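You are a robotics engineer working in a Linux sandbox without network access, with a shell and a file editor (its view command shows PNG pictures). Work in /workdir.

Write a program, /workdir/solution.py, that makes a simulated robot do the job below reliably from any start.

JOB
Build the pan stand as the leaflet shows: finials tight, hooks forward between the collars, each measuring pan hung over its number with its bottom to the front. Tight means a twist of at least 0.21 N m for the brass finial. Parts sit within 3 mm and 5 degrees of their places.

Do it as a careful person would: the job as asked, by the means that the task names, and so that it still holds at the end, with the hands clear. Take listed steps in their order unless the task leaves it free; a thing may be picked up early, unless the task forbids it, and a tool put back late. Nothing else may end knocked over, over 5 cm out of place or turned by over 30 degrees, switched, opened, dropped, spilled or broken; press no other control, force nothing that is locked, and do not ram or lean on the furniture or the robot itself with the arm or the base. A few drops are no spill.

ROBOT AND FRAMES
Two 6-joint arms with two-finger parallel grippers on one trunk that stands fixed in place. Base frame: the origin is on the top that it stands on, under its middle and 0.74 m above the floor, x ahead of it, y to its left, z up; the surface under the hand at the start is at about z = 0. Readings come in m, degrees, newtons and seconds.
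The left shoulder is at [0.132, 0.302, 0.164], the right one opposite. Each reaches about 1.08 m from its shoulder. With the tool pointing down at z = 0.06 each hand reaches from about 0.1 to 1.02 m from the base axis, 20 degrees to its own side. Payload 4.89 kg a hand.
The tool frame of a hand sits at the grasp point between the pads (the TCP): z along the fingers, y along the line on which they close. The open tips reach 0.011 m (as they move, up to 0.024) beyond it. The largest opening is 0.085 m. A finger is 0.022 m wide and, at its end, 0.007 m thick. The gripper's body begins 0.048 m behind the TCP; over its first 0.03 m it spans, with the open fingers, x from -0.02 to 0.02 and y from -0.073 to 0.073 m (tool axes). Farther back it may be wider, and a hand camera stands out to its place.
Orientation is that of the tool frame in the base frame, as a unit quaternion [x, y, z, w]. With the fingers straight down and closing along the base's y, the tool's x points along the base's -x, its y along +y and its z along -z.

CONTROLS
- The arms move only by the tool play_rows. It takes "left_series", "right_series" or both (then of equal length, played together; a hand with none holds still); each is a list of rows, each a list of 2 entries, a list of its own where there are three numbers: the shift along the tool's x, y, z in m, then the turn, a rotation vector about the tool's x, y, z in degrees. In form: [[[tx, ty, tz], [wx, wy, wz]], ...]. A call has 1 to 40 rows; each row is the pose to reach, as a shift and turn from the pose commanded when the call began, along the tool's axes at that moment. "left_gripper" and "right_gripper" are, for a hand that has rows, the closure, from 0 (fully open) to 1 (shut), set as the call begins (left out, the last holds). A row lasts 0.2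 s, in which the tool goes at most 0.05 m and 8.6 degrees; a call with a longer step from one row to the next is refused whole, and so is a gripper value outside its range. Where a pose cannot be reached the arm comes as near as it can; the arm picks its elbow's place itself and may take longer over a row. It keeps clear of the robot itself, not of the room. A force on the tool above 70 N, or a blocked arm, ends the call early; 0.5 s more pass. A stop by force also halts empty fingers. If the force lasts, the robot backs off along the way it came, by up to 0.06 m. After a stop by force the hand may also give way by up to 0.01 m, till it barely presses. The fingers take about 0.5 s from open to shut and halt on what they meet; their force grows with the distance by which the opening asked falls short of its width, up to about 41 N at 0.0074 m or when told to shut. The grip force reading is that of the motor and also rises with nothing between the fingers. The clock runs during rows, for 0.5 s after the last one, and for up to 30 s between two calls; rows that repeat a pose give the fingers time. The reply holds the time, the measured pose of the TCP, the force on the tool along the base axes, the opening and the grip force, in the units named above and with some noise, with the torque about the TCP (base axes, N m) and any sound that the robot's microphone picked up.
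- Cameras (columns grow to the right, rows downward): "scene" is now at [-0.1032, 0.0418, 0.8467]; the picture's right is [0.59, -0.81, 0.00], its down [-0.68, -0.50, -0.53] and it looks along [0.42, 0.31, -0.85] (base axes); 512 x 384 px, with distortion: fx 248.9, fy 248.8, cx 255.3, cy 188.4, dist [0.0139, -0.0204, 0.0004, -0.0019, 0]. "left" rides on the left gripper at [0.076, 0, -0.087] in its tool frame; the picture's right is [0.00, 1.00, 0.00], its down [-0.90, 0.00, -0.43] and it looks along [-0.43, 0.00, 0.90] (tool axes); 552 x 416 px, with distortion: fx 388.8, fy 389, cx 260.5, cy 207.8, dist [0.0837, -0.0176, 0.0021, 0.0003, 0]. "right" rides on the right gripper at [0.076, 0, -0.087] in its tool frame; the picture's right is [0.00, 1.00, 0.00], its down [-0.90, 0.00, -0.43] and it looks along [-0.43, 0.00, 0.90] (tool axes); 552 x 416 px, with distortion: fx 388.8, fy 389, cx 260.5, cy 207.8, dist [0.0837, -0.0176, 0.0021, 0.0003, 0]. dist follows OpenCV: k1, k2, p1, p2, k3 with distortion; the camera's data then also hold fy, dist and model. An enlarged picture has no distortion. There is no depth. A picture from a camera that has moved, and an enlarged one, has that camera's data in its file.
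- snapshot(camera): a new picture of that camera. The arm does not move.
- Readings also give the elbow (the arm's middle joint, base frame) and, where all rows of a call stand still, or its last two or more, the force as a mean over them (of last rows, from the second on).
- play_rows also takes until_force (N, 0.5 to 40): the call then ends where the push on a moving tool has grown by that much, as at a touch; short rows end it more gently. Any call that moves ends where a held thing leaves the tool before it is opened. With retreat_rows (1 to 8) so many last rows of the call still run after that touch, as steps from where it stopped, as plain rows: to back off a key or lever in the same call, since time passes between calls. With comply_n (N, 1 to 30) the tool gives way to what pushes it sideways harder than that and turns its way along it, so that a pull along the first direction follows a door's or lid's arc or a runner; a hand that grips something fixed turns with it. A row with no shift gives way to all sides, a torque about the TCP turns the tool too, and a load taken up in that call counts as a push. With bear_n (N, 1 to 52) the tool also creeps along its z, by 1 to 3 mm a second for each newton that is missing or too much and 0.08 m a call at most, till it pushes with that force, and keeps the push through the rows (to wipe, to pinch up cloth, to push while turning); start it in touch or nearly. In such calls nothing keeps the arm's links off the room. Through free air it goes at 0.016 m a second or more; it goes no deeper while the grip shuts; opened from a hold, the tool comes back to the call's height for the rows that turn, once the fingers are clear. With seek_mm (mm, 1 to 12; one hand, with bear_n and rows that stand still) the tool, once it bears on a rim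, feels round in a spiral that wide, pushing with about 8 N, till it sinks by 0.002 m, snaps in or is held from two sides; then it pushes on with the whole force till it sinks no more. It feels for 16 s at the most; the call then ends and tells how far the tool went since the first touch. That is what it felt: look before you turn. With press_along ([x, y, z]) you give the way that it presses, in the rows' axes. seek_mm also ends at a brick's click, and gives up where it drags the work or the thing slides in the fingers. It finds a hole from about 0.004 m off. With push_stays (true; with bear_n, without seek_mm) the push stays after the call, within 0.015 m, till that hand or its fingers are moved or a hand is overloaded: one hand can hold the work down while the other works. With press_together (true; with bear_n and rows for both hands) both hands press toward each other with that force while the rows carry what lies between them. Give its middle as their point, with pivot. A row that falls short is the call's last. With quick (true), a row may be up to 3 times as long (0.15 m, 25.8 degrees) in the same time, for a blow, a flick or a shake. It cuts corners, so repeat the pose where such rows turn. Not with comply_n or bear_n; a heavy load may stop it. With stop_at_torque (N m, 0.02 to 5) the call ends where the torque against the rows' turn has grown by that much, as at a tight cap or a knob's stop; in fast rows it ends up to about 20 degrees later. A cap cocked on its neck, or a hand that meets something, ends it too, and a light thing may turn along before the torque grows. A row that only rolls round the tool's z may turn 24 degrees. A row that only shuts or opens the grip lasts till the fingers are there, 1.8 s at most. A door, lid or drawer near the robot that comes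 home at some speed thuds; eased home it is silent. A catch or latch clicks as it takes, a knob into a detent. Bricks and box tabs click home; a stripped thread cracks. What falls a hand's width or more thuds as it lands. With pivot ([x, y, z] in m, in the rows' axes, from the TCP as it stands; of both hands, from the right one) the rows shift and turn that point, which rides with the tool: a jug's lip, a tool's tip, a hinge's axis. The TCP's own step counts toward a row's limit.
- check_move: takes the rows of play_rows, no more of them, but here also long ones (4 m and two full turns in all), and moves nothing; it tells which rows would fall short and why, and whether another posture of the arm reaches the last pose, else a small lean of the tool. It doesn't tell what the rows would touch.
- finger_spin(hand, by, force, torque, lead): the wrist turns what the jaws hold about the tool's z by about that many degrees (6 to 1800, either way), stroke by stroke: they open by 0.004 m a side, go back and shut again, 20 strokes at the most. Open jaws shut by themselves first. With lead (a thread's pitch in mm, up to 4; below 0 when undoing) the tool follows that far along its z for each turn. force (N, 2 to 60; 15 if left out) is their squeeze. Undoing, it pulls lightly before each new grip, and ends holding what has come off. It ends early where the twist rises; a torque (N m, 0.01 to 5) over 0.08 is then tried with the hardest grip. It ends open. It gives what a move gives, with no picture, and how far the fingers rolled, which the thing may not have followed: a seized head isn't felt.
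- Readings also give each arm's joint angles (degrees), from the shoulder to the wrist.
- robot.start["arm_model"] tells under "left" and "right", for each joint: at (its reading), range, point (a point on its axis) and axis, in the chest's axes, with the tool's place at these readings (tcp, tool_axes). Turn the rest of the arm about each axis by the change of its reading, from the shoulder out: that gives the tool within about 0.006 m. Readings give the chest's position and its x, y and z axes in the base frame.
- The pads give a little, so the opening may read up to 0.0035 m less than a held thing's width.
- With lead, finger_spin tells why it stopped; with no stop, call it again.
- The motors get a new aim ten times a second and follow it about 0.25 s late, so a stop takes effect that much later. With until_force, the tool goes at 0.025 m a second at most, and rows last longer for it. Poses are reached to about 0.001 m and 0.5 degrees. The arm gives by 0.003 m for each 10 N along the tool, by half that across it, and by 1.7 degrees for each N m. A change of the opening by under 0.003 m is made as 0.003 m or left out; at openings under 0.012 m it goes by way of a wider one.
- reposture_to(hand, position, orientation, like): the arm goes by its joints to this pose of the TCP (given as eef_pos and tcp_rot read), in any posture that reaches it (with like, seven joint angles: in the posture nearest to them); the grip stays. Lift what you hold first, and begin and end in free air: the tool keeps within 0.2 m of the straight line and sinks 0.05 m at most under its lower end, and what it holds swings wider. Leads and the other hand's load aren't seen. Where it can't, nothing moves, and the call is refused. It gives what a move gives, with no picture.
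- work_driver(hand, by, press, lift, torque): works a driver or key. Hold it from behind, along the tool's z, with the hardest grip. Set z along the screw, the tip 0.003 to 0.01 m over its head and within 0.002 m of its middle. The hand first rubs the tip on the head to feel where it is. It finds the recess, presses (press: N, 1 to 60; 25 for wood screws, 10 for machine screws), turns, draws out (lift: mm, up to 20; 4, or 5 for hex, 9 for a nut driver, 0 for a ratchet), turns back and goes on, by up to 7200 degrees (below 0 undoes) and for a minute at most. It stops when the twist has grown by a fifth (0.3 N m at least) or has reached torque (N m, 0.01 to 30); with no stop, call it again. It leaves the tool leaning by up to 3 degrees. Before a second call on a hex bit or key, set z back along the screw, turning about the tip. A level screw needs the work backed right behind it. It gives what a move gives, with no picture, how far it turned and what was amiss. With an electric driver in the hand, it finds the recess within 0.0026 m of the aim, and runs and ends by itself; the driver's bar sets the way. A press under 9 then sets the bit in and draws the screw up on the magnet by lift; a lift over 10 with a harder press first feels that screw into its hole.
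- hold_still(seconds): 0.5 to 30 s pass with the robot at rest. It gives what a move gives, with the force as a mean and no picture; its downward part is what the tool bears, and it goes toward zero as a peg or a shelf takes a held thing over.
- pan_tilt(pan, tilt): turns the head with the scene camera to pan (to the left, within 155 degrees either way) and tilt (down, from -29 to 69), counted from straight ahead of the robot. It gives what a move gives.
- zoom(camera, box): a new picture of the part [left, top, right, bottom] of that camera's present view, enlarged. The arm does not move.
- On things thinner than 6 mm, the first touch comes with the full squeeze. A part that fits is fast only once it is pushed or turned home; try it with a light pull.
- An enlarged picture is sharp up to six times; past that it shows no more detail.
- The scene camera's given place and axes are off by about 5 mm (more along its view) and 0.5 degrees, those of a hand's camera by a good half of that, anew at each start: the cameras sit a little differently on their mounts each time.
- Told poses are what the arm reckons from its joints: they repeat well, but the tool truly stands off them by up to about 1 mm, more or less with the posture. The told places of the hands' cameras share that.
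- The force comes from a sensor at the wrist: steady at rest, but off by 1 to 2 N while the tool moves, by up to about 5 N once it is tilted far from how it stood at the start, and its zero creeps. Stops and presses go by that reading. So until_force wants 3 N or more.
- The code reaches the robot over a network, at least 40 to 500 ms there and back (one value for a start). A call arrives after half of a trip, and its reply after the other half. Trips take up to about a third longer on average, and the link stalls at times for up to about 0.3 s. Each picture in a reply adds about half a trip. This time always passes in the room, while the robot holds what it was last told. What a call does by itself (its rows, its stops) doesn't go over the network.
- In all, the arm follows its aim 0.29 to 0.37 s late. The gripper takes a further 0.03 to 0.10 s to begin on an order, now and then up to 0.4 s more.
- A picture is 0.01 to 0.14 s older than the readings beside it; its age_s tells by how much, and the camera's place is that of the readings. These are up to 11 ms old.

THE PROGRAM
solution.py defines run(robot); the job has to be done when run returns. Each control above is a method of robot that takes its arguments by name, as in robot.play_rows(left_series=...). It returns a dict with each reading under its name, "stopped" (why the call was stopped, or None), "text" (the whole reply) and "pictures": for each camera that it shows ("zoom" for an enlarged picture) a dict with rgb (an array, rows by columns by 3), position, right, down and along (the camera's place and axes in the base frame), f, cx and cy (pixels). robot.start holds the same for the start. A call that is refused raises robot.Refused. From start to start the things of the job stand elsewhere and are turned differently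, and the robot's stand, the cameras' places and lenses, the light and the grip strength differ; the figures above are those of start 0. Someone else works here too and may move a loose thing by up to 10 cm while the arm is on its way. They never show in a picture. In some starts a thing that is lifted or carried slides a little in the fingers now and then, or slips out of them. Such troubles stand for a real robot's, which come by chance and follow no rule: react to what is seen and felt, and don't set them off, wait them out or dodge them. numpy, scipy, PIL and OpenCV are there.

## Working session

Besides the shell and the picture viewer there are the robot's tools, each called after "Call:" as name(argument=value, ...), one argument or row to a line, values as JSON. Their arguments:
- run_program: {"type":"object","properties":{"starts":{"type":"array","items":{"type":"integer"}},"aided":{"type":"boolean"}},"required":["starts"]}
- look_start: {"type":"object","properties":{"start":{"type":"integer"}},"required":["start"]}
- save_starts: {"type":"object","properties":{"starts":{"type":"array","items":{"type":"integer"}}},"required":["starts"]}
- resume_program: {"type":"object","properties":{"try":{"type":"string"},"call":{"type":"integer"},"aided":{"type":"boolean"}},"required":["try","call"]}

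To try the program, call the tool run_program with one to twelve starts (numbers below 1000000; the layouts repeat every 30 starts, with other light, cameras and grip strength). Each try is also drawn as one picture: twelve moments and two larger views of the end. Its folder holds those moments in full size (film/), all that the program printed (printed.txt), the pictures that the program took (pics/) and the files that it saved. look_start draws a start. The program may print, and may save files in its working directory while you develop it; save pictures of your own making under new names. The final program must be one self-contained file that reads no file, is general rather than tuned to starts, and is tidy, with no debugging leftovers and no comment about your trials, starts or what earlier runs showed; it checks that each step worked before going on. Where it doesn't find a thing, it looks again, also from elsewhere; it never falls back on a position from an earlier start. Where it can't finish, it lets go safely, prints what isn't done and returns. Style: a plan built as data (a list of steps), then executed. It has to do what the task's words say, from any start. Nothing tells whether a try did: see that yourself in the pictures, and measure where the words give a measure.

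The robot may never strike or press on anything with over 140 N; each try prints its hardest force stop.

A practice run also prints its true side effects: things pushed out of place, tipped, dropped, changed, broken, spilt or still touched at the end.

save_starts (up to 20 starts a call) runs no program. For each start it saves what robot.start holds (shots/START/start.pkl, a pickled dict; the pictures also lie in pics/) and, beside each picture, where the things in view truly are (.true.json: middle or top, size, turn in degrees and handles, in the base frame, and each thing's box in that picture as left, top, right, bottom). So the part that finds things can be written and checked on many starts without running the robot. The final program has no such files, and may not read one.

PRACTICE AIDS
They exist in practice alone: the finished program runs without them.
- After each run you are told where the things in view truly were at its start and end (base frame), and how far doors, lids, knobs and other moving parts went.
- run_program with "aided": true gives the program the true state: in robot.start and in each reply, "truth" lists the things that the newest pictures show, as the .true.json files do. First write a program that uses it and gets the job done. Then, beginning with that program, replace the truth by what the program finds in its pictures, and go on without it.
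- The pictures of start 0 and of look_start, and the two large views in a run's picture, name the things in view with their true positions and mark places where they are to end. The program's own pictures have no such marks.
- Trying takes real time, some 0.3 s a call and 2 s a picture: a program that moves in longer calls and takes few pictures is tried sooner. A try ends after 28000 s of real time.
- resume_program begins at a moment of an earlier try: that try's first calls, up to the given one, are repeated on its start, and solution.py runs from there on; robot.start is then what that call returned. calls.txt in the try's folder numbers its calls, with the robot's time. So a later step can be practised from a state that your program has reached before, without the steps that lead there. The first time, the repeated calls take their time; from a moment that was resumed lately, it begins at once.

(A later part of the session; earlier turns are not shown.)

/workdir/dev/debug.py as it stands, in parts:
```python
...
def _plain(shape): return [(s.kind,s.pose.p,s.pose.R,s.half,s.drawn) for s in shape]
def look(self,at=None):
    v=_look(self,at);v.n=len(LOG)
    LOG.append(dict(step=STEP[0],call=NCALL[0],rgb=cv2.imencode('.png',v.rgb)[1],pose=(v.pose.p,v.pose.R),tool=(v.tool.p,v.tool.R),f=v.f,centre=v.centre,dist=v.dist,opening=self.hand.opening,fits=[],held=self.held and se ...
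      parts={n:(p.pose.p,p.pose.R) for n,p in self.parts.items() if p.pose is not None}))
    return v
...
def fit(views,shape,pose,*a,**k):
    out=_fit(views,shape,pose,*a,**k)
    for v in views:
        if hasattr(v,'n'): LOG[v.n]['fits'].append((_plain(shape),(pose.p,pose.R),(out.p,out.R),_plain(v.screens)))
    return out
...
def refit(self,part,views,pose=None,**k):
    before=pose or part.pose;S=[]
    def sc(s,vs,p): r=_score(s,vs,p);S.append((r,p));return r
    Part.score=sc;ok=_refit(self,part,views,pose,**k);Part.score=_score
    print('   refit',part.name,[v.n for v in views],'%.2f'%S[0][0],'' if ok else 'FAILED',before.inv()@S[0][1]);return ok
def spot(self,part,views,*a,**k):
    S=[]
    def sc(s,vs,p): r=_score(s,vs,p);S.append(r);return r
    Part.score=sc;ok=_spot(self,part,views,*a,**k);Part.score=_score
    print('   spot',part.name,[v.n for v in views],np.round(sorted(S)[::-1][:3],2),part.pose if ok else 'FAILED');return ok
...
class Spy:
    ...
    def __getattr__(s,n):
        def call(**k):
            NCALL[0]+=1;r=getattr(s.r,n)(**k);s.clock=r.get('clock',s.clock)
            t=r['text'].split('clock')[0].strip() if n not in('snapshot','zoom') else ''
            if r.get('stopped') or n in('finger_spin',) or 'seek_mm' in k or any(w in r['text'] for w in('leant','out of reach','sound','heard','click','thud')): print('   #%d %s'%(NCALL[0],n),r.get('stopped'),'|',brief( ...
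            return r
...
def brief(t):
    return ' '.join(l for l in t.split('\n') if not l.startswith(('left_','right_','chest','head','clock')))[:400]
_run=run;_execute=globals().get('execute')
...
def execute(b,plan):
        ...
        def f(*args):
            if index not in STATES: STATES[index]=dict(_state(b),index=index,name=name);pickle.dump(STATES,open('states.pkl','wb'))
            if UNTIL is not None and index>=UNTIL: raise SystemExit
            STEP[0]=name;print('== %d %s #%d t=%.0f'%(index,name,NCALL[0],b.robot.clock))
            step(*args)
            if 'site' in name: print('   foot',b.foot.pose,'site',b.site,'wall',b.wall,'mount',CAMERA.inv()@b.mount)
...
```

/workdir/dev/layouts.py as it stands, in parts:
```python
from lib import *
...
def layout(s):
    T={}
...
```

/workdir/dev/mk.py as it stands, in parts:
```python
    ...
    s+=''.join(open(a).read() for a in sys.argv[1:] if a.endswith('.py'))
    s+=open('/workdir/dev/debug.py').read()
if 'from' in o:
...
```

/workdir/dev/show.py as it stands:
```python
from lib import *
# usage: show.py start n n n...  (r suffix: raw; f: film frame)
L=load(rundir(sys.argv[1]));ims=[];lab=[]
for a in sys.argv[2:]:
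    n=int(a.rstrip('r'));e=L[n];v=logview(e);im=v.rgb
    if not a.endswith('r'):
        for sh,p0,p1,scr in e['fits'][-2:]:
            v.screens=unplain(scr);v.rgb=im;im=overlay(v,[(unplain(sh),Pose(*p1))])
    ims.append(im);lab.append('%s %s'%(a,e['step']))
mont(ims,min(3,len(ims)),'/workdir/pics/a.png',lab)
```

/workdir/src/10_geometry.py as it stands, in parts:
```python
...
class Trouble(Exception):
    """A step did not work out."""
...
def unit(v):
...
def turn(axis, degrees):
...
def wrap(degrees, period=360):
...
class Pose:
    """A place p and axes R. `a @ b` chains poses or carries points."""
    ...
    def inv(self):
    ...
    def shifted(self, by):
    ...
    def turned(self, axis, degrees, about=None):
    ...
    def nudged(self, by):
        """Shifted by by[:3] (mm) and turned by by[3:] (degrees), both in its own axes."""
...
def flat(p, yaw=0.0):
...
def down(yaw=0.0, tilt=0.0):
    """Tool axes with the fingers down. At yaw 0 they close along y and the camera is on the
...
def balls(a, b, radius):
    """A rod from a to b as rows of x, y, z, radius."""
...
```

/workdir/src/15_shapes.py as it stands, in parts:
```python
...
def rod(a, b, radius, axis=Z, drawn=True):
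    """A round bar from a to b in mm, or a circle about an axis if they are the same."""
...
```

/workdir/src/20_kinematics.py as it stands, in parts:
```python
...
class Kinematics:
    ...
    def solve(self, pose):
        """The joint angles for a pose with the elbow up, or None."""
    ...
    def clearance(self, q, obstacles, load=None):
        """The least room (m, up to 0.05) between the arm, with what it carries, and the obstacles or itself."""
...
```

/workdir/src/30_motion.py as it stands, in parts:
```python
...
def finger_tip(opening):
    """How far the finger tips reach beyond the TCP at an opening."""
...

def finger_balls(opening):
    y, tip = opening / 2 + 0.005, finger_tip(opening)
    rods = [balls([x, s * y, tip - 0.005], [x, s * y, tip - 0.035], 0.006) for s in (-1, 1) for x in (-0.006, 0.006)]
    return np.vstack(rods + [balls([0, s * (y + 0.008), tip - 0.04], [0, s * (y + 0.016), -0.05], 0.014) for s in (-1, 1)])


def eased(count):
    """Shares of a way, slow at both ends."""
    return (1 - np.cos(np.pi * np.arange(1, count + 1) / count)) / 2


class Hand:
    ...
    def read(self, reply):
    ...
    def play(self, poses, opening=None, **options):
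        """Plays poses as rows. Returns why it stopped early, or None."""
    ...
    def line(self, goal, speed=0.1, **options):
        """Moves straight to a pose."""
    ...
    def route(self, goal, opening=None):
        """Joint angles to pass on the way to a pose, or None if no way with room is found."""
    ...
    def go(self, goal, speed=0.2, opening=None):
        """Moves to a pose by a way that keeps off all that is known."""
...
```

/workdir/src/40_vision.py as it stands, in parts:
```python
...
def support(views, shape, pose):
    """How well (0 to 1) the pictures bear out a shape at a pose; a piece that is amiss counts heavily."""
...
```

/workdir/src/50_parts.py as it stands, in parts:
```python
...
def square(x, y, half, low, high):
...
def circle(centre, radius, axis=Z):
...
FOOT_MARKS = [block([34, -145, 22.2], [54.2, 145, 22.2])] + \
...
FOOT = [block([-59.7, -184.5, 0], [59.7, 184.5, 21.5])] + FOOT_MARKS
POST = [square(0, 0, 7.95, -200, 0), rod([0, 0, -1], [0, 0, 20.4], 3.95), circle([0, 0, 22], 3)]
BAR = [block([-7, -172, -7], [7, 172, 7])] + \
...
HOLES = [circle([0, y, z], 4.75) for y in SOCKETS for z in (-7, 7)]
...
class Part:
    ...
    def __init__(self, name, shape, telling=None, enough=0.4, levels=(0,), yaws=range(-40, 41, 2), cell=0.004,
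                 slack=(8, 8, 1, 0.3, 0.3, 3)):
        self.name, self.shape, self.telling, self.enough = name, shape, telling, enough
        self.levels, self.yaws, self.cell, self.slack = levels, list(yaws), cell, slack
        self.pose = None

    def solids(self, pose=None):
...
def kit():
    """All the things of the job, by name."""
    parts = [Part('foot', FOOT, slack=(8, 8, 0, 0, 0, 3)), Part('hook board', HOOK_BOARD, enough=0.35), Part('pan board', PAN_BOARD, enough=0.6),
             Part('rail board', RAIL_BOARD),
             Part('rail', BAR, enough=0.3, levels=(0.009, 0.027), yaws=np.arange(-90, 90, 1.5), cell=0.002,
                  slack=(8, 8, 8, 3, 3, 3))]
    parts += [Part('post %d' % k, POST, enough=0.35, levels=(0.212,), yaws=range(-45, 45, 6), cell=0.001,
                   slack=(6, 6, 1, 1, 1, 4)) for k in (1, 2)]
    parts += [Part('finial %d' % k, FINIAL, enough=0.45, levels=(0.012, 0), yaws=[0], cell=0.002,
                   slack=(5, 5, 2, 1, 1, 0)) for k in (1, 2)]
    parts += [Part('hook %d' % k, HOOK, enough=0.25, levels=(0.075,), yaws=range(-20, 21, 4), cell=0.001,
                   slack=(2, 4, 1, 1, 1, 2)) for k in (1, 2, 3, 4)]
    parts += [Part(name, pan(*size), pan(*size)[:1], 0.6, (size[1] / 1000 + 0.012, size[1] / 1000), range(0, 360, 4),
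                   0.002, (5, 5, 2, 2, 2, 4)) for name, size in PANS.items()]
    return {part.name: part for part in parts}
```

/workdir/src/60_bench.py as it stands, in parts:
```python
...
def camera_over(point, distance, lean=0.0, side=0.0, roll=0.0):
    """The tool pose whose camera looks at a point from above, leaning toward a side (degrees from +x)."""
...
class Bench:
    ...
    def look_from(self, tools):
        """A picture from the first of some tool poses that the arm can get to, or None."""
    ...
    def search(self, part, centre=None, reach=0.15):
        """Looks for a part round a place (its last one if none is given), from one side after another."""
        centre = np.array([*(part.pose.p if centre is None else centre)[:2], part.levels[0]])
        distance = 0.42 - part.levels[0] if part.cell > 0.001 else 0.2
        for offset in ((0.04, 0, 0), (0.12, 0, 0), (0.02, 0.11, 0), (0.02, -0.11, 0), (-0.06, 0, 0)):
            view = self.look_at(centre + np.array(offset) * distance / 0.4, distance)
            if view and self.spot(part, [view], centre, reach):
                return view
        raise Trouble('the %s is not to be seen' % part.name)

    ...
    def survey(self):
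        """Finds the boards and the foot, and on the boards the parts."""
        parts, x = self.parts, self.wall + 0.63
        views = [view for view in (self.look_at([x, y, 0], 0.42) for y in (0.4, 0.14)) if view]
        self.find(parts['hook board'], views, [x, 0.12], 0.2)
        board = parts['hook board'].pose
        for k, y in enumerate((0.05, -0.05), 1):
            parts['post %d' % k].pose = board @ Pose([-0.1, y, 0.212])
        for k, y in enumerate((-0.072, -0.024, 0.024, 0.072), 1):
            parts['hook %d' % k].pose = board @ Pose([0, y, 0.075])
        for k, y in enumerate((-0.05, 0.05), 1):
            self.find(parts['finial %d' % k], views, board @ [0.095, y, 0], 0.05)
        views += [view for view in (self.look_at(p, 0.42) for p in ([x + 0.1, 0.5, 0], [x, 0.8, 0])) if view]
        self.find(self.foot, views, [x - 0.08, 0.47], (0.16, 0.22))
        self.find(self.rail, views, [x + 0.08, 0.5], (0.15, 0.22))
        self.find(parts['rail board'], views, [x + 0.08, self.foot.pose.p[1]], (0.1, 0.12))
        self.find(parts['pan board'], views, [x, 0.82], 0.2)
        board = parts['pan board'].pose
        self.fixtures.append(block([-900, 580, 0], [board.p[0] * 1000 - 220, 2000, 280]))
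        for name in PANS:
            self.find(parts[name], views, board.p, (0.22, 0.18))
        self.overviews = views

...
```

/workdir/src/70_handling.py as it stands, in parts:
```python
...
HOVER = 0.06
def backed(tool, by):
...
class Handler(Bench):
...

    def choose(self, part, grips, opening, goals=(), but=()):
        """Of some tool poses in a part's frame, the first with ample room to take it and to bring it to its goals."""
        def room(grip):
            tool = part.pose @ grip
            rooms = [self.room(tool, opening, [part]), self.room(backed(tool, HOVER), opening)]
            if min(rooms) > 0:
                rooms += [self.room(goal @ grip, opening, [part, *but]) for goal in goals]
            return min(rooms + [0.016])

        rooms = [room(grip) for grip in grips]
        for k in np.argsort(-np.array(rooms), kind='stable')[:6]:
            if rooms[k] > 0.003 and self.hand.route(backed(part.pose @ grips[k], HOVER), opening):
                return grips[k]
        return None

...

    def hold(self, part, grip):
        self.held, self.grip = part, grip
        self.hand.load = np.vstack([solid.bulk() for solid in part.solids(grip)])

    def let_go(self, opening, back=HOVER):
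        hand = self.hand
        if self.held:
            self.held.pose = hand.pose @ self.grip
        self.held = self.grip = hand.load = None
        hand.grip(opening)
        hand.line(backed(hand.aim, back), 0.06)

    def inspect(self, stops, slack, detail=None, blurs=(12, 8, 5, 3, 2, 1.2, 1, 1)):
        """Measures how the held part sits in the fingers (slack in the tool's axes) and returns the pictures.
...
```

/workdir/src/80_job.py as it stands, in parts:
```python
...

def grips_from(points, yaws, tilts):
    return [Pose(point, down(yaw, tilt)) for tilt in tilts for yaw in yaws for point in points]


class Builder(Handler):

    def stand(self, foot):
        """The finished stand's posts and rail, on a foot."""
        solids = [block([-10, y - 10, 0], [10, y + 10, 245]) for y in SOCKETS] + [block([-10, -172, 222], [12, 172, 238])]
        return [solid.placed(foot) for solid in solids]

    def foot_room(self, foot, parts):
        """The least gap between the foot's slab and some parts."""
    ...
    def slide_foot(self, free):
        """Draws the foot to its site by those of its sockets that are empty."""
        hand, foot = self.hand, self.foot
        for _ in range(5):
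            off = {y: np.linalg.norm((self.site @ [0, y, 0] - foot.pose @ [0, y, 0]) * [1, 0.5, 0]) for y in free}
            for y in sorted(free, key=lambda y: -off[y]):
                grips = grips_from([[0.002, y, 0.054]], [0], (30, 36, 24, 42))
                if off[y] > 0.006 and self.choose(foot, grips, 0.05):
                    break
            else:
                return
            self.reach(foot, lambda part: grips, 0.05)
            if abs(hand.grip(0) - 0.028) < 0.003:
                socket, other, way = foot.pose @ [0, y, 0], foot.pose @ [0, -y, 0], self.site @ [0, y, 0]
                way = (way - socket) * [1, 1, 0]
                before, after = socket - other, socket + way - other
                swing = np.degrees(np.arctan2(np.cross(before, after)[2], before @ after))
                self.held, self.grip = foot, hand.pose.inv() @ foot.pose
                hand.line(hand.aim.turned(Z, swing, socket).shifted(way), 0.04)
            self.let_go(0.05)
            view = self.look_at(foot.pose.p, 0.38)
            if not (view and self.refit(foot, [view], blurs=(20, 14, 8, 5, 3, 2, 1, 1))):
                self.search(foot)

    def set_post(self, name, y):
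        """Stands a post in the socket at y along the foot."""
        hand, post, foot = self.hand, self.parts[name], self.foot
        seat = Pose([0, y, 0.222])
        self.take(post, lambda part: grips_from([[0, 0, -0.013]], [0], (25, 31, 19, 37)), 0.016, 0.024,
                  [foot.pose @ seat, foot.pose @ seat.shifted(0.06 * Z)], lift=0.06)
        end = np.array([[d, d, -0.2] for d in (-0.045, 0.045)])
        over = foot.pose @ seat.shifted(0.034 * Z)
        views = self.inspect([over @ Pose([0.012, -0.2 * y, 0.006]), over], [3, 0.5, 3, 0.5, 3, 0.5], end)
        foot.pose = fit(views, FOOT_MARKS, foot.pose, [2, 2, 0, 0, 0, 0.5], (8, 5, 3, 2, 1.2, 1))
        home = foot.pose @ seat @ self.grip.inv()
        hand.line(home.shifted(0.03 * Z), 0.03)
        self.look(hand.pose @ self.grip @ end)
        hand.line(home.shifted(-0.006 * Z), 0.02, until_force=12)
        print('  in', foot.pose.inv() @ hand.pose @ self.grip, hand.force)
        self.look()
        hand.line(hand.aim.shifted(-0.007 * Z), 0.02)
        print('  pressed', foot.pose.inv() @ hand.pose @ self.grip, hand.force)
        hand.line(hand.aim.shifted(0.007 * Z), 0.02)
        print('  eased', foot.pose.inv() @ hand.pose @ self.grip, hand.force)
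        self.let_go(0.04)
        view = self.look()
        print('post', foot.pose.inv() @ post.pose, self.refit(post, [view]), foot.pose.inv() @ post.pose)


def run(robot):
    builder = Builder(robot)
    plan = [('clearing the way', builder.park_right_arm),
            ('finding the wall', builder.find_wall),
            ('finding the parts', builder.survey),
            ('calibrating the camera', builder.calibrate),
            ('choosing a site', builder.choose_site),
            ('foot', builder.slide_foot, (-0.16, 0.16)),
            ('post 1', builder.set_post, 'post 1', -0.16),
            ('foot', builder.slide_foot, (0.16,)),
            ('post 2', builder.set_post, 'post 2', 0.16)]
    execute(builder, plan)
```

View /workdir/pics/a.png

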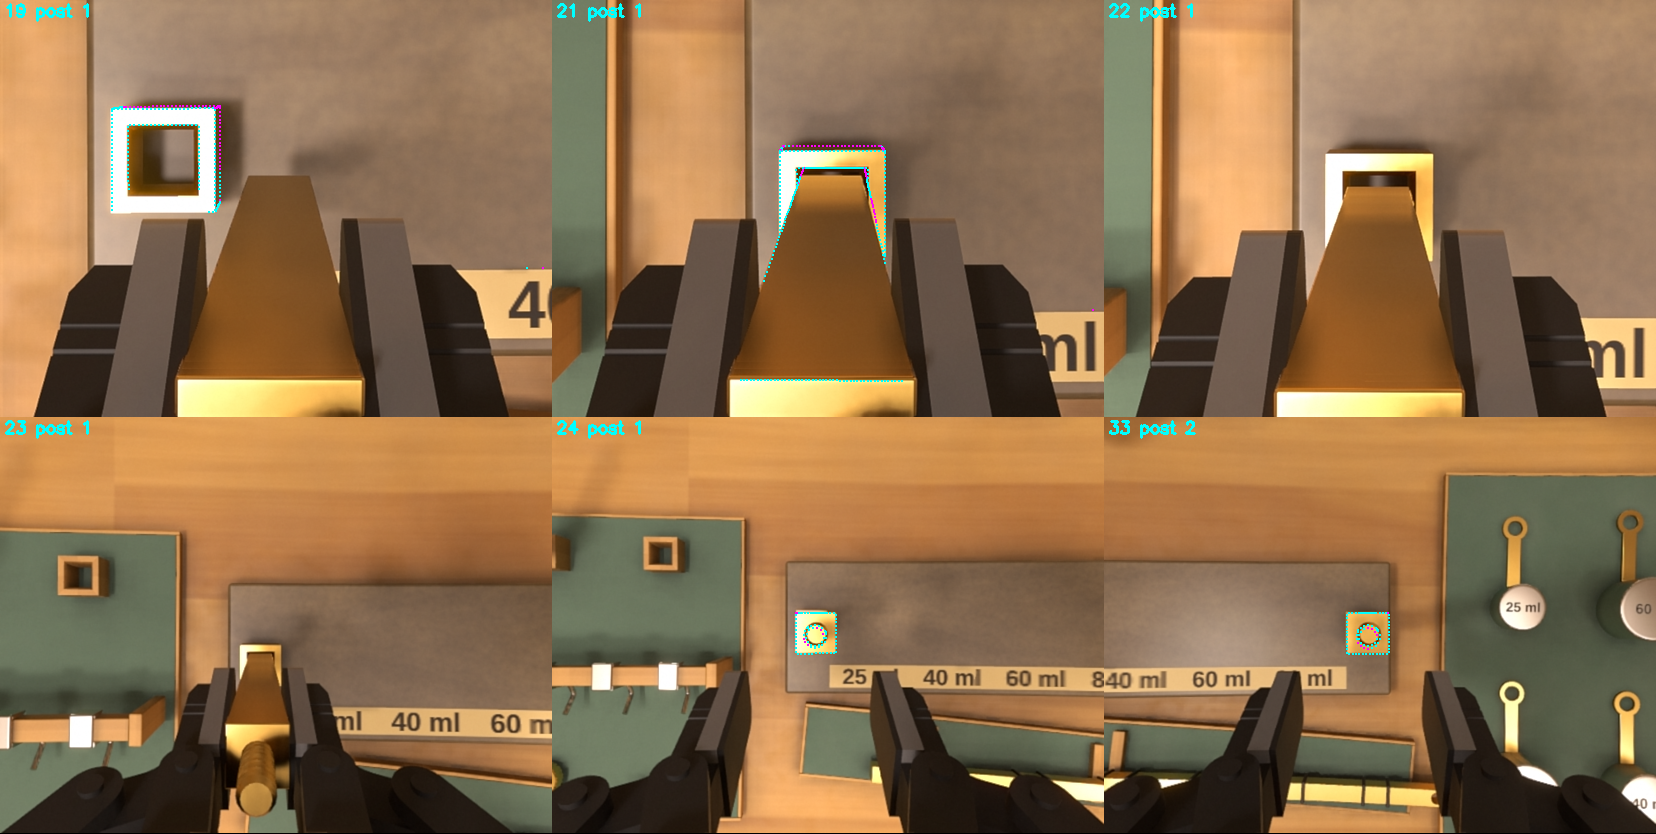

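```bash
cd /workdir/dev; python3 layouts.py; python3 -c "
from layouts import *
for s in range(30):
    T=layout(s)
    r=T.get('collared brass rail',[{}])[0];f=T.get('limestone foot',[{}])[0];b=T.get('rail board',[{}])[0]
    print(s,'rail',r.get('centre'),r.get('size'),r.get('yaw'),'foot',f.get('centre'),f.get('yaw'),'board',b.get('centre'),b.get('yaw'))
"
```

```text
0 rail [0.488, 0.47, 0.027] [0.344, 0.018, 0.018] -92.0 foot [0.297, 0.41, 0.024] 93.0 board [0.474, 0.425, 0.009] 86.0
1 rail [0.463, 0.393, 0.026] [0.344, 0.018, 0.018] 76.0 foot [0.29, 0.423, 0.024] 90.0 board [0.478, 0.425, 0.009] 90.0
2 rail [0.47, 0.52, 0.025] [0.344, 0.018, 0.018] 90.0 foot [0.281, 0.524, 0.024] 97.0 board None None
3 rail [0.478, 0.487, 0.024] [0.344, 0.018, 0.018] 65.0 foot [0.302, 0.508, 0.024] 88.0 board [0.463, 0.519, 0.009] 93.0
4 rail [0.446, 0.486, 0.025] [0.344, 0.018, 0.018] -103.0 foot [0.299, 0.421, 0.024] 91.0 board [0.46, 0.418, 0.009] 88.0
5 rail [0.418, 0.451, 0.009] [0.344, 0.018, 0.018] 90.0 foot [0.286, 0.417, 0.024] 94.0 board [0.47, 0.42, 0.009] 90.0
6 rail [0.452, 0.494, 0.024] [0.344, 0.018, 0.018] -102.0 foot [0.298, 0.464, 0.024] 92.0 board [0.474, 0.472, 0.009] 91.0
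7 rail [0.425, 0.469, 0.025] [0.344, 0.018, 0.018] 84.0 foot [0.215, 0.462, 0.024] 92.0 board None None
8 rail [0.445, 0.446, 0.027] [0.344, 0.018, 0.018] 104.0 foot [0.279, 0.408, 0.024] 88.0 board [0.444, 0.419, 0.009] 89.0
9 rail [0.481, 0.451, 0.027] [0.344, 0.018, 0.018] 80.0 foot [0.299, 0.471, 0.024] 93.0 board [0.499, 0.476, 0.009] 83.0
10 rail [0.435, 0.485, 0.022] [0.344, 0.018, 0.018] -83.0 foot [0.293, 0.409, 0.024] 86.0 board [0.47, 0.42, 0.009] 90.0
11 rail [0.454, 0.574, 0.02] [0.344, 0.018, 0.018] 66.0 foot [0.259, 0.57, 0.024] 91.0 board [0.42, 0.57, 0.009] 90.0
12 rail [0.456, 0.572, 0.025] [0.344, 0.018, 0.018] 71.0 foot [0.288, 0.514, 0.024] 91.0 board None None
13 rail [0.428, 0.577, 0.025] [0.344, 0.018, 0.018] -104.0 foot [0.24, 0.562, 0.024] 89.0 board None None
14 rail [0.47, 0.433, 0.025] [0.344, 0.018, 0.018] 60.0 foot [0.273, 0.463, 0.024] 85.0 board None None
15 rail [0.459, 0.517, 0.025] [0.344, 0.018, 0.018] 95.0 foot [0.267, 0.522, 0.024] 90.0 board None None
16 rail [0.457, 0.572, 0.025] [0.344, 0.018, 0.018] 85.0 foot None None board [0.457, 0.572, 0.009] 85.0
17 rail [0.532, 0.468, 0.009] [0.344, 0.018, 0.018] 88.0 foot [0.287, 0.462, 0.024] 94.0 board None None
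18 rail [0.433, 0.626, 0.024] [0.344, 0.018, 0.018] 122.0 foot [0.244, 0.57, 0.024] 92.0 board None None
19 rail [0.497, 0.412, 0.025] [0.344, 0.018, 0.018] 84.0 foot [0.289, 0.414, 0.024] 82.0 board [0.497, 0.412, 0.009] 84.0
20 rail [0.457, 0.6, 0.024] [0.344, 0.018, 0.018] -86.0 foot [0.3, 0.564, 0.024] 84.0 board [0.475, 0.561, 0.009] 80.0
21 rail [0.471, 0.404, 0.023] [0.344, 0.018, 0.018] -117.0 foot [0.292, 0.409, 0.024] 95.0 board [0.494, 0.417, 0.009] 81.0
22 rail [0.423, 0.631, 0.025] [0.344, 0.018, 0.018] 75.0 foot [0.251, 0.568, 0.024] 82.0 board [0.434, 0.567, 0.009] 90.0
23 rail [0.533, 0.454, 0.009] [0.344, 0.018, 0.018] -91.0 foot [0.279, 0.406, 0.024] 88.0 board [0.479, 0.417, 0.009] 90.0
24 rail [0.445, 0.363, 0.025] [0.344, 0.018, 0.018] 93.0 foot [0.258, 0.375, 0.024] 88.0 board [0.445, 0.363, 0.009] 93.0
25 rail [0.458, 0.403, 0.027] [0.344, 0.018, 0.018] 90.0 foot [0.231, 0.423, 0.024] 95.0 board [0.436, 0.429, 0.009] 93.0
26 rail [0.452, 0.481, 0.022] [0.344, 0.018, 0.018] 111.0 foot [0.223, 0.471, 0.024] 88.0 board None None
27 rail [0.469, 0.415, 0.025] [0.344, 0.018, 0.018] 78.0 foot [0.303, 0.411, 0.024] 85.0 board [0.469, 0.415, 0.009] 78.0
28 rail [0.531, 0.471, 0.009] [0.344, 0.018, 0.018] 93.0 foot [0.306, 0.424, 0.024] 74.0 board [0.47, 0.42, 0.009] 90.0
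29 rail [0.447, 0.42, 0.025] [0.344, 0.018, 0.018] 89.0 foot [0.285, 0.407, 0.024] 91.0 board [0.447, 0.42, 0.009] 89.0
```

View /workdir/pics/a.png

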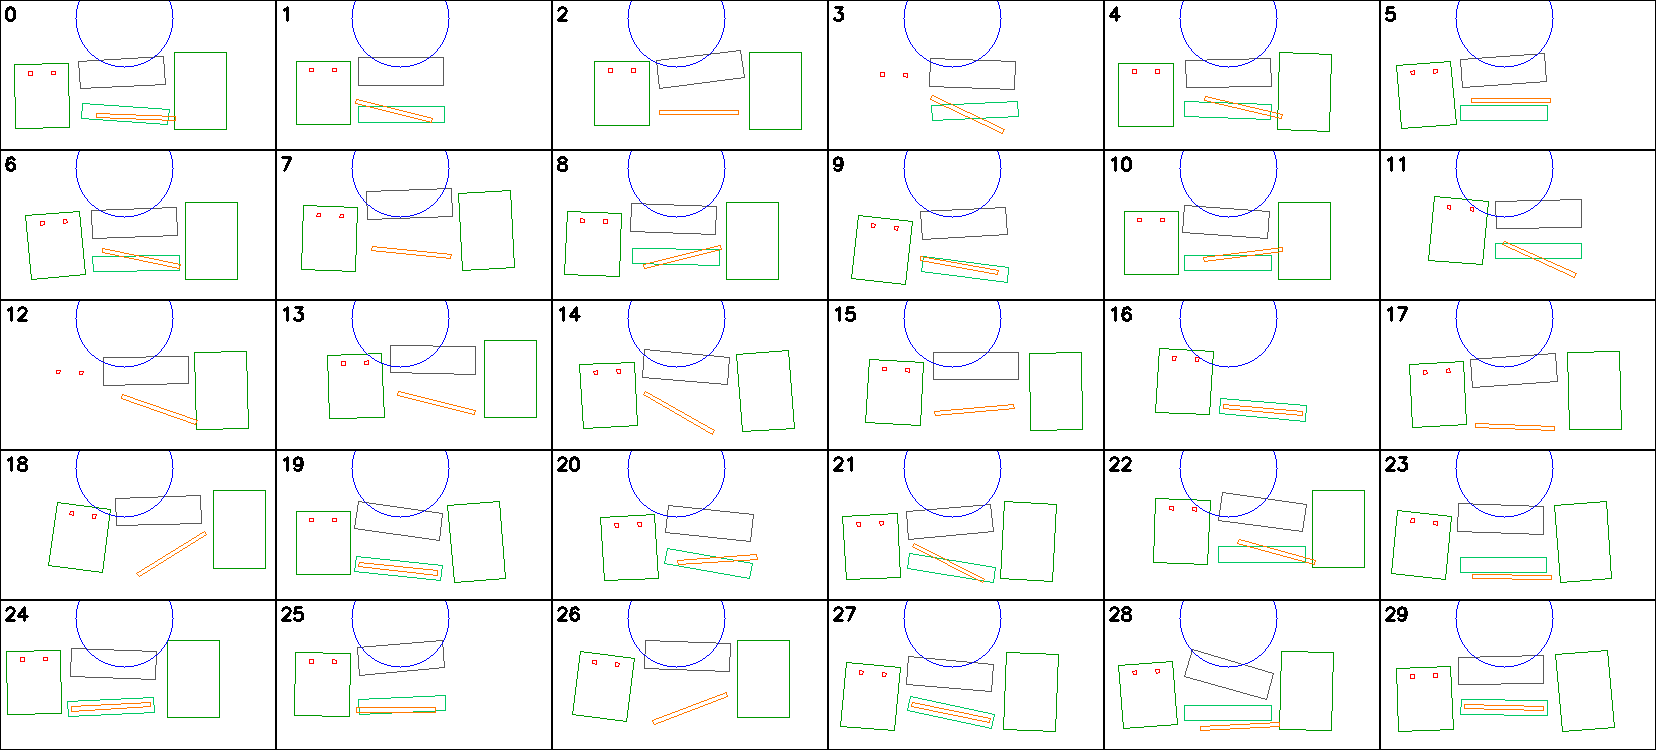

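```bash
cd /workdir; cat > dev/ed.py <<'E'
def sub(f,a,b):
    f='/workdir/'+f;s=open(f).read(); assert s.count(a)==1,(f,s.count(a),a); open(f,'w').write(s.replace(a,b,1))
def between(f,a,b,new):
    f='/workdir/'+f;s=open(f).read();i=s.index(a);j=len(s) if b is None else s.index(b,i+1);open(f,'w').write(s[:i]+new+s[j:])
E
cd dev; python3 - <<'E'
from ed import *
between('src/30_motion.py','def finger_balls','def eased','''def finger_balls(opening):
    y, tip, rods = opening / 2, finger_tip(opening), []
    for s in (-1, 1):
        rods += [balls([x, s * (y + 0.0036), tip - 0.004], [x, s * (y + 0.0036), tip - 0.024], 0.004) for x in (-0.0075, 0, 0.0075)]
        rods += [balls([x, s * (y + 0.007), tip - 0.028], [x, s * (y + 0.007), tip - 0.038], 0.007) for x in (-0.005, 0.005)]
        rods += [balls([0, s * (y + 0.014), tip - 0.042], [0, s * (y + 0.021), -0.05], 0.014)]
    return np.vstack(rods)


''')
between('src/60_bench.py','    def room(','    def look(','''    def room(self, tool, opening, but=()):
        """The room round the arm at a pose. The fingers may come closer than the rest."""
        q = self.hand.kin.solve(tool)
        if q is None:
            return -1.0
        obstacles, fingers = self.obstacles(but), finger_balls(opening)
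        centres = tool @ fingers[:, :3]
        gap = min((solid.distance(centres) - fingers[:, 3]).min() for solid in obstacles)
        return float(min(self.hand.kin.clearance(q, obstacles)[0], 0.002 + 5 * gap))

''')
sub('src/50_parts.py',"POST = [square(0, 0, 7.95, -200, 0), rod([0, 0, -1], [0, 0, 20.4], 3.95), circle([0, 0, 22], 3)]","POST = [square(0, 0, 7.9, 0, 200), rod([0, 0, 199], [0, 0, 220.4], 3.95), circle([0, 0, 222], 3)]")
sub('src/50_parts.py',"levels=(0.212,), yaws=range(-45, 45, 6), cell=0.001,\n                   slack=(6, 6, 1, 1, 1, 4))","levels=(0.012,), yaws=range(-45, 45, 6), cell=0.001,\n                   slack=(2, 2, 0, 1.5, 1.5, 3))")
sub('src/50_parts.py',"        self.pose = None\n","        self.top = max(solid.pose.p[2] + solid.half[2] for solid in shape)\n        self.pose = None\n")
sub('src/60_bench.py',"Pose([-0.1, y, 0.212])","Pose([-0.1, y, 0.012])")
sub('src/60_bench.py','''[:2], part.levels[0]])
        distance = 0.42 - part.levels[0] if''','''[:2], part.levels[0] + part.top])
        distance = 0.42 - centre[2] if''')
between('src/70_handling.py','    def choose(','    def hold(','''    def choose(self, part, grips, goals=(), but=()):
        """Of some grips (the tool's pose in a part's frame, the opening), the first with ample room
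        to take the part and to bring it to its goals."""
        rooms = []
        for grip, opening in grips:
            tool = part.pose @ grip
            room = min(self.room(tool, opening, [part]), self.room(backed(tool, HOVER), opening), 0.016)
            if room > 0:
                room = min([room] + [self.room(goal @ grip, opening, [part, *but]) for goal in goals])
            if room == 0.016 and self.hand.route(backed(tool, HOVER), opening):
                return grip, opening
            rooms.append(room * (room < 0.016))
        for k in np.argsort(-np.array(rooms), kind='stable')[:6]:
            grip, opening = grips[k]
            if rooms[k] > 0.003 and self.hand.route(backed(part.pose @ grip, HOVER), opening):
                return grip, opening
        return None

    def reach(self, part, grips, goals=(), but=()):
        """Brings the open fingers round a part, looking on the way whether it is still there."""
        hand = self.hand
        for _ in range(5):
            choice = self.choose(part, grips(), goals, but)
            if choice is None:
                raise Trouble('no room to take the %s' % part.name)
            grip, opening = choice
            hand.go(backed(part.pose @ grip, HOVER), opening=opening)
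            before, views = part.pose, [self.look()]
            if not self.refit(part, views):
                if not self.spot(part, views, part.pose.p, 0.02):
                    self.search(part)
                continue
            if part.pose.gap(before)[0] > 0.008:
                continue
            hand.line(backed(part.pose @ grip, 0.03))
            views.append(self.look())
            if self.refit(part, views[1:], blurs=(5, 3, 2, 1)) and self.refit(part, views, blurs=(2, 1.2, 1, 1)):
                tool = part.pose @ grip
                hand.line(backed(tool, 0.025), 0.05)
                hand.line(tool, 0.03, until_force=6)
                if hand.pose.gap(tool)[0] < 0.003:
                    return choice
            hand.line(backed(hand.aim, HOVER))
        raise Trouble('the fingers did not get round the %s' % part.name)

    def take(self, part, grips, width, goals=(), but=(), lift=0.05):
        """Takes a part and lifts it; afterwards self.grip is its pose in the hand."""
        hand = self.hand
        if self.held is part:
            return
        for _ in range(3):
            grip, opening = self.reach(part, grips, goals, but)
            if -0.0035 < hand.grip(0) - width < 0.002:
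                self.hold(part, grip.inv())
                hand.line(hand.aim.shifted(lift * Z), 0.04)
                return
            hand.grip(opening)
            hand.line(backed(hand.aim, HOVER))
        raise Trouble('the %s would not be gripped' % part.name)

''')
sub('src/70_handling.py','''    def let_go(''','''    def put(self, pose, speed=0.03, **options):
        """Moves the held part straight to a pose."""
        return self.hand.line(pose @ self.grip.inv(), speed, **options)

    def lower(self, pose, force=8):
        """Lowers the held part till it bears on something, and returns how far above a pose that is."""
        self.put(pose.shifted(-(0.003 + 0.0003 * force) * Z), 0.02, until_force=force)
        return (self.hand.pose @ self.grip).p[2] - pose.p[2]

    def let_go(''')
between('src/80_job.py','def grips_from','class Builder','''def grips_from(points, yaws, tilts, openings):
    return [(Pose(point, down(yaw, tilt)), opening)
            for tilt in tilts for yaw in yaws for point in points for opening in openings]


''')
sub('src/80_job.py','''[0], (30, 36, 24, 42))
                if off[y] > 0.006 and self.choose(foot, grips, 0.05):''','''[0], (30, 36, 24, 42), [0.05])
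                if off[y] > 0.006 and self.choose(foot, grips):''')
sub('src/80_job.py',"self.reach(foot, lambda part: grips, 0.05)","self.reach(foot, lambda: grips)")
between('src/80_job.py','    def set_post',None,'''    def set_post(self, name, y):
        """Stands a post in the socket at y along the foot."""
        hand, post, foot = self.hand, self.parts[name], self.foot
        seat = Pose([0, y, 0.022])
        self.take(post, lambda: grips_from([[0, 0, 0.187]], [0], (25, 31, 19, 37), [0.04]), 0.016,
                  [foot.pose @ seat, foot.pose @ seat.shifted(0.06 * Z)], lift=0.06)
        over = foot.pose @ seat.shifted(0.034 * Z)
        views = self.inspect([over @ Pose([0.012, -0.2 * y, 0.006]), over], [3, 0.5, 3, 0.5, 3, 0.5],
                             [[-0.045, -0.045, 0], [0.045, 0.045, 0]])
        foot.pose = fit(views, FOOT_MARKS, foot.pose, [2, 2, 0, 0, 0, 0.5], (8, 5, 3, 2, 1.2, 1))
        self.put(foot.pose @ seat.shifted(0.03 * Z))
        short = self.lower(foot.pose @ seat, 15)
        print('   short', short, hand.force)
        if short > 0.006:
            hand.line(over @ self.grip.inv())
            raise Trouble('the %s does not go into its socket' % name)
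        self.let_go(0.04)
        post.pose = foot.pose @ seat
        if not self.refit(post, [self.look()]):
            raise Trouble('the %s does not stand in its socket' % name)

    def study_rail(self):
        """Finds out how the rail is rolled; afterwards its z runs along the holes."""
        rail = self.rail
        yaw = wrap(rail.pose.yaw if abs(rail.pose.R[2, 0]) < 0.7 else (rail.pose @ Pose(R=turn(Y, 90))).yaw, 180)
        views = []
        for leans in ((0, 8, 16), (32, 40, -30)):
            view = self.look_from(camera_over(rail.pose.p, 0.33, lean, yaw, yaw) for lean in leans)
            if view:
                ends = [rail.pose @ [[-0.04, y - 0.05, 0], [0.04, y + 0.05, 0]] for y in (-0.14, 0.14)]
                views += [view] + [self.look(end) for end in ends]
        level = flat(rail.pose.p, yaw)
        poses = [fit(views, BAR, level.nudged([0, 0, 0, 0, roll, 0]), (5, 5, 5, 3, 8, 2), (10, 6, 4, 2.5, 1.5, 1, 1))
                 for roll in (0, 25, -25)]
        pose = max(poses, key=lambda pose: support(views, BAR, pose))
        rolls = [pose, pose.nudged([0, 0, 0, 0, -90, 0])]
        holes = [support(views, HOLES, pose) for pose in rolls]
        print('   rail', [round(support(views, BAR, p), 2) for p in poses], pose, holes)
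        if support(views, BAR, pose) < rail.enough or max(holes) < 1.5 * min(holes):
            raise Trouble('the holes of the rail are not to be made out')
        rail.pose = rolls[int(np.argmax(holes))]

    def take_rail(self, goals=()):
        def grips():
            side = Pose(R=turn(Y, 90 * (self.rail.pose.R[2, 0] > 0.7)))
            return [(side @ grip, opening)
                    for grip, opening in grips_from([[0, 0, 0.0178], [0, 0, 0.02]], (90, -90), [0], (0.032, 0.025, 0.021))]
        self.study_rail()
        self.take(self.rail, grips, 0.014, goals)

    def find_stud(self, post):
        """Measures how a post leans and returns the tip of its stud."""
        top = post.pose @ [0, 0, 0.21]
        view = self.look_from(Pose(top + [x, 0, 0.06], down(0, tilt)) for x, tilt in ((0.025, 25), (0.04, 30), (0.06, 35)))
        if not (view and self.refit(post, [view]) and
                self.refit(post, [view, self.look(top + [[-0.02, -0.02, 0], [0.02, 0.02, 0]])], blurs=(4, 2.5, 1.5, 1, 1))):
            raise Trouble('the %s is not in its socket' % post.name)
        return post.pose @ [0, 0, 0.222]

    def set_rail(self):
        """Lowers the rail onto one stud, then brings its other hole over the other stud, as the posts have play."""
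        hand, rail, foot = self.hand, self.rail, self.foot
        posts = [self.parts['post 1'], self.parts['post 2']]
        a, b = (self.find_stud(post) for post in posts)
        print('   studs', foot.pose.inv() @ a, foot.pose.inv() @ b)
        seat = foot.pose @ Pose([0, 0, 0.229])
        self.take_rail([seat, seat.shifted(0.045 * Z)])
        over = seat.shifted(0.045 * Z)
        self.inspect([over @ Pose([0.015, 0.01, 0.005]), over], [3, 0.5, 3, 0.5, 3, 0.5])
        way = unit((b - a) * [1, 1, 0])
        level = flat(a, np.degrees(np.arctan2(-way[0], way[1]))) @ Pose([0, 0.16, 0.007])
        slant = level.turned(level.R[:, 0], 2.2, a)
        shift = way * ((b - a) @ way - 0.32)
        self.put(slant.shifted(0.005 * Z))
        for pose in (slant.shifted(-0.007 * Z), slant.shifted(shift - 0.007 * Z), level.shifted(shift - 0.008 * Z)):
            print('   ', self.put(pose, 0.015, until_force=6), hand.force, hand.reply['left_torque'])
        self.put(seat.shifted(0.012 * Z), 0.015, until_force=6)
        short = self.lower(seat, 10)
        print('   short', short, hand.force)
        if short > 0.005:
            self.put(over)
            raise Trouble('the rail does not go onto the studs')
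        self.let_go(0.03)
        rail.pose = seat
        self.refit(rail, [self.look()])

    def set_finial(self, name, post):
        hand, finial, post = self.hand, self.parts[name], self.parts[post]
        tip = self.find_stud(post)
        seat = flat(tip - 0.008 * Z)
        self.take(finial, lambda: grips_from([[0, 0, 0.0262]], (0, 45, -45, 90, -90), [0], [0.05]), 0.028,
                  [seat, seat.shifted(0.04 * Z)])
        over = seat.shifted(0.02 * Z)
        views = self.inspect([over @ Pose([0.025, 0.012, 0.005]), over], [3, 0.5, 3, 0.5, 3, 0],
                             [[-0.025, -0.025, 0], [0.025, 0.025, 0.02]])
        self.put(seat.shifted(0.012 * Z))
        print('   short', self.lower(seat.shifted(0.004 * Z), 5), hand.force)
        self.look()
        for _ in range(3):
            reply = hand.read(self.robot.finger_spin(hand='left', by=1200, force=15, torque=0.3, lead=1.25))
            print('   spun', seat.inv() @ hand.pose @ self.grip, hand.force, reply['text'][-600:])
            self.look()


def run(robot):
    builder = Builder(robot)
    plan = [('clearing the way', builder.park_right_arm),
            ('finding the wall', builder.find_wall),
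            ('finding the parts', builder.survey),
            ('calibrating the camera', builder.calibrate),
            ('choosing a site', builder.choose_site),
            ('foot', builder.slide_foot, (-0.16, 0.16)),
            ('post 1', builder.set_post, 'post 1', -0.16),
            ('foot', builder.slide_foot, (0.16,)),
            ('post 2', builder.set_post, 'post 2', 0.16),
            ('rail', builder.set_rail),
            ('finial 1', builder.set_finial, 'finial 1', 'post 1')]
    execute(builder, plan)
''')
sub('dev/debug.py',"if not l.startswith(('left_','right_','chest','head','clock')))[:400]","if not l.startswith(('left_','right_','chest','head','clock','left joints','right joints')))[:500].replace('the force on the tool changed by as much as was asked; the commanded pose now lies on the row\\'s line, as far along as the tool got','touch')")
sub('dev/debug.py',"n),r.get('stopped'),'|',brief","n),'|',brief")
E
python3 mk.py until=10
```

```text
(no output)
```

Call:
run_program(
  starts=[0],
)

```text
start 0: the program ran to its end; ended at 289 s after 139 calls; force stops 0; side effects: none; picture: runs/016_start0/film.png
truly, at the start (base frame, m): limestone foot middle [0.297, 0.41, 0.024], turned 93.0 degrees; square brass post middle [0.299, 0.012, 0.123], turned 91.0 degrees; square brass post middle [0.297, 0.112, 0.123], turned 91.0 degrees; collared brass rail middle [0.488, 0.47, 0.027], turned -92.0 degrees; saddle hook middle [0.414, -0.008, 0.049], turned 91.0 degrees; saddle hook middle [0.413, 0.04, 0.049], turned 91.0 degrees; saddle hook middle [0.412, 0.088, 0.049], turned 91.0 degrees; saddle hook middle [0.411, 0.136, 0.049], turned 91.0 degrees; large measuring pan middle [0.456, 0.7, 0.029], turned -90.0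 degrees; brass finial middle [0.494, 0.015, 0.027], turned 91.0 degrees; brass finial middle [0.511, 0.099, 0.027], turned 2.0 degrees; rail board middle [0.474, 0.425, 0.009], turned 86.0 degrees; hook board middle [0.398, 0.063, 0.037], turned 91.0 degrees; pan board middle [0.375, 0.75, 0.006], turned 90.0 degrees
truly, at the end (base frame, m): limestone foot middle [0.354, 0.407, 0.024], turned 91.0 degrees; collared brass rail middle [0.488, 0.47, 0.027], turned -92.0 degrees; saddle hook middle [0.414, -0.008, 0.049], turned 91.0 degrees; large measuring pan middle [0.456, 0.7, 0.029], turned -90.0 degrees; rail board middle [0.474, 0.425, 0.009], turned 86.0 degrees; pan board middle [0.375, 0.75, 0.006], turned 90.0 degrees; hook board middle [0.398, 0.063, 0.037], turned 91.0 degrees
rail | <run_path>.Trouble: the fingers did not get round the rail
END clock 289 real 183 calls 139 pics 50
```

```bash
cd /workdir; sed -n '/post 1 #/,$p' runs/016_start0/notes.txt | grep -v '^  File\|^    [a-z~^]\|^      ' | cut -c1-200; cd dev; python3 show.py 0 33 35 37 38 40 41
```

```text
== 6 post 1 #47 t=125
   refit post 1 [16] 0.88  [0.2 1.2 0. ] mm [-0.43 -0.13 -0.17] deg
   refit post 1 [17] 0.64  [0.6 1.5 0. ] mm [ 0.1  -0.16  0.39] deg
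   refit post 1 [16, 17] 0.69  [0.  0.1 0. ] mm [ 0.05 -0.01  0.04] deg
   inspect 21 [0.75] [-2.8  0.8 -4.9] mm [0.02 0.87 0.14] deg
   #63 play_rows | stopped in row 16 (left hand): touch
   short -0.0022192074239560967 [-2.9 -0.8  2. ]
   refit post 1 [22] 0.91  [-1.2 -0.5  0. ] mm [-0.15 -0.71 -0.26] deg
== 7 foot #66 t=160
== 8 post 2 #66 t=160
   refit post 2 [23] 0.92  [0.4 1.1 0. ] mm [-0.25 -0.3  -0.16] deg
   refit post 2 [24] 0.67  [-0.4  1.1  0. ] mm [-0.18  0.06  0.32] deg
   refit post 2 [23, 24] 0.72  [-0.1  0.   0. ] mm [ 0.24  0.06 -0.01] deg
   inspect 28 [0.7] [-2.6  0.2 -5.7] mm [-0.12  1.15 -0.06] deg
   short -0.0034720186933681584 [-3.6 -1.6 13.3]
   refit post 2 [29] 0.88  [-1.6  0.1  0. ] mm [-0.14 -0.53 -0.21] deg
== 9 rail #89 t=208
   refit post 1 [30] 0.80  [-1.   0.3  0. ] mm [1.12 0.29 0.16] deg
   refit post 1 [30, 31] 0.82  [ 0.2 -1.7  0. ] mm [-1.05 -0.07 -0.52] deg
   refit post 2 [32] 0.87  [-0.  -0.3  0. ] mm [ 0.53  0.02 -0.09] deg
   refit post 2 [32, 33] 0.81  [0.3 1.8 0. ] mm [-0.46 -0.03  0.43] deg
   studs [-0.0038 -0.1594  0.244 ] [-0.0035  0.1611  0.244 ]
   rail [0.56, 0.57, 0.33] [488.1 469.9  27.3] mm [-1.98  1.2  -0.03] deg [0.21186685496641933, 0.4365036464502302]
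   refit rail [40] 0.76  [-2.5  0.3  0. ] mm [-0.98 -1.42 -0.05] deg
   refit rail [41] 0.71  [0.8 0.2 0.2] mm [-0.2  -0.24  0.02] deg
   refit rail [40, 41] 0.73  [ 0.7 -0.5 -0. ] mm [ 0.64  0.24 -0.03] deg
   #110 play_rows | the left forearm leant on something, up to 75 N hardest press of base, trunk or arm so far: 74 N stops so far: 1 stopped in row 6 (left hand): the arm was blocked (forearm on somet
   refit rail [42] 0.75  [-1.2  0.2 -0.3] mm [-0.41  0.06 -0.02] deg
   refit rail [43] 0.70  [0.1 0.4 0.2] mm [-0.35 -0.41  0.  ] deg
   refit rail [42, 43] 0.71  [ 1.3 -0.8 -0.1] mm [ 0.89  0.48 -0.01] deg
   #117 play_rows | the left forearm leant on something, up to 74 N hardest press of base, trunk or arm so far: 74 N stops so far: 2 stopped in row 6 (left hand): the arm was blocked (forearm on somet
   refit rail [44] 0.75  [-1.8  0.6  0.2] mm [-0.67 -0.05 -0.01] deg
   refit rail [45] 0.73  [ 0.8 -0.2 -0.2] mm [-0.33 -0.22  0.02] deg
   refit rail [44, 45] 0.73  [ 0.6 -0.3  0.1] mm [ 0.82  0.19 -0.  ] deg
   #124 play_rows | the left forearm leant on something, up to 73 N hardest press of base, trunk or arm so far: 74 N stops so far: 3 stopped in row 6 (left hand): the arm was blocked (forearm on somet
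   refit rail [46] 0.75  [-0.8  0.3 -0.1] mm [-0.27  0.06 -0.06] deg
   refit rail [47] 0.72  [-0.1  0.3 -0.1] mm [-0.48 -0.07  0.18] deg
   refit rail [46, 47] 0.72  [ 1.2 -0.6  0.1] mm [ 0.92  0.02 -0.12] deg
   #131 play_rows | the left forearm leant on something, up to 74 N hardest press of base, trunk or arm so far: 74 N stops so far: 4 stopped in row 6 (left hand): the arm was blocked (forearm on somet
   refit rail [48] 0.75  [-1.4  0.2 -0.1] mm [-0.64 -0.06  0.08] deg
   refit rail [49] 0.71  [0.4 0.2 0.2] mm [-0.16 -0.36 -0.03] deg
   refit rail [48, 49] 0.72  [ 1.2 -0.6 -0. ] mm [0.82 0.49 0.  ] deg
   #138 play_rows | the left forearm leant on something, up to 74 N hardest press of base, trunk or arm so far: 74 N stops so far: 5 stopped in row 6 (left hand): the arm was blocked (forearm on somet
Traceback (most recent call last):
<run_path>.Trouble: the fingers did not get round the rail
```

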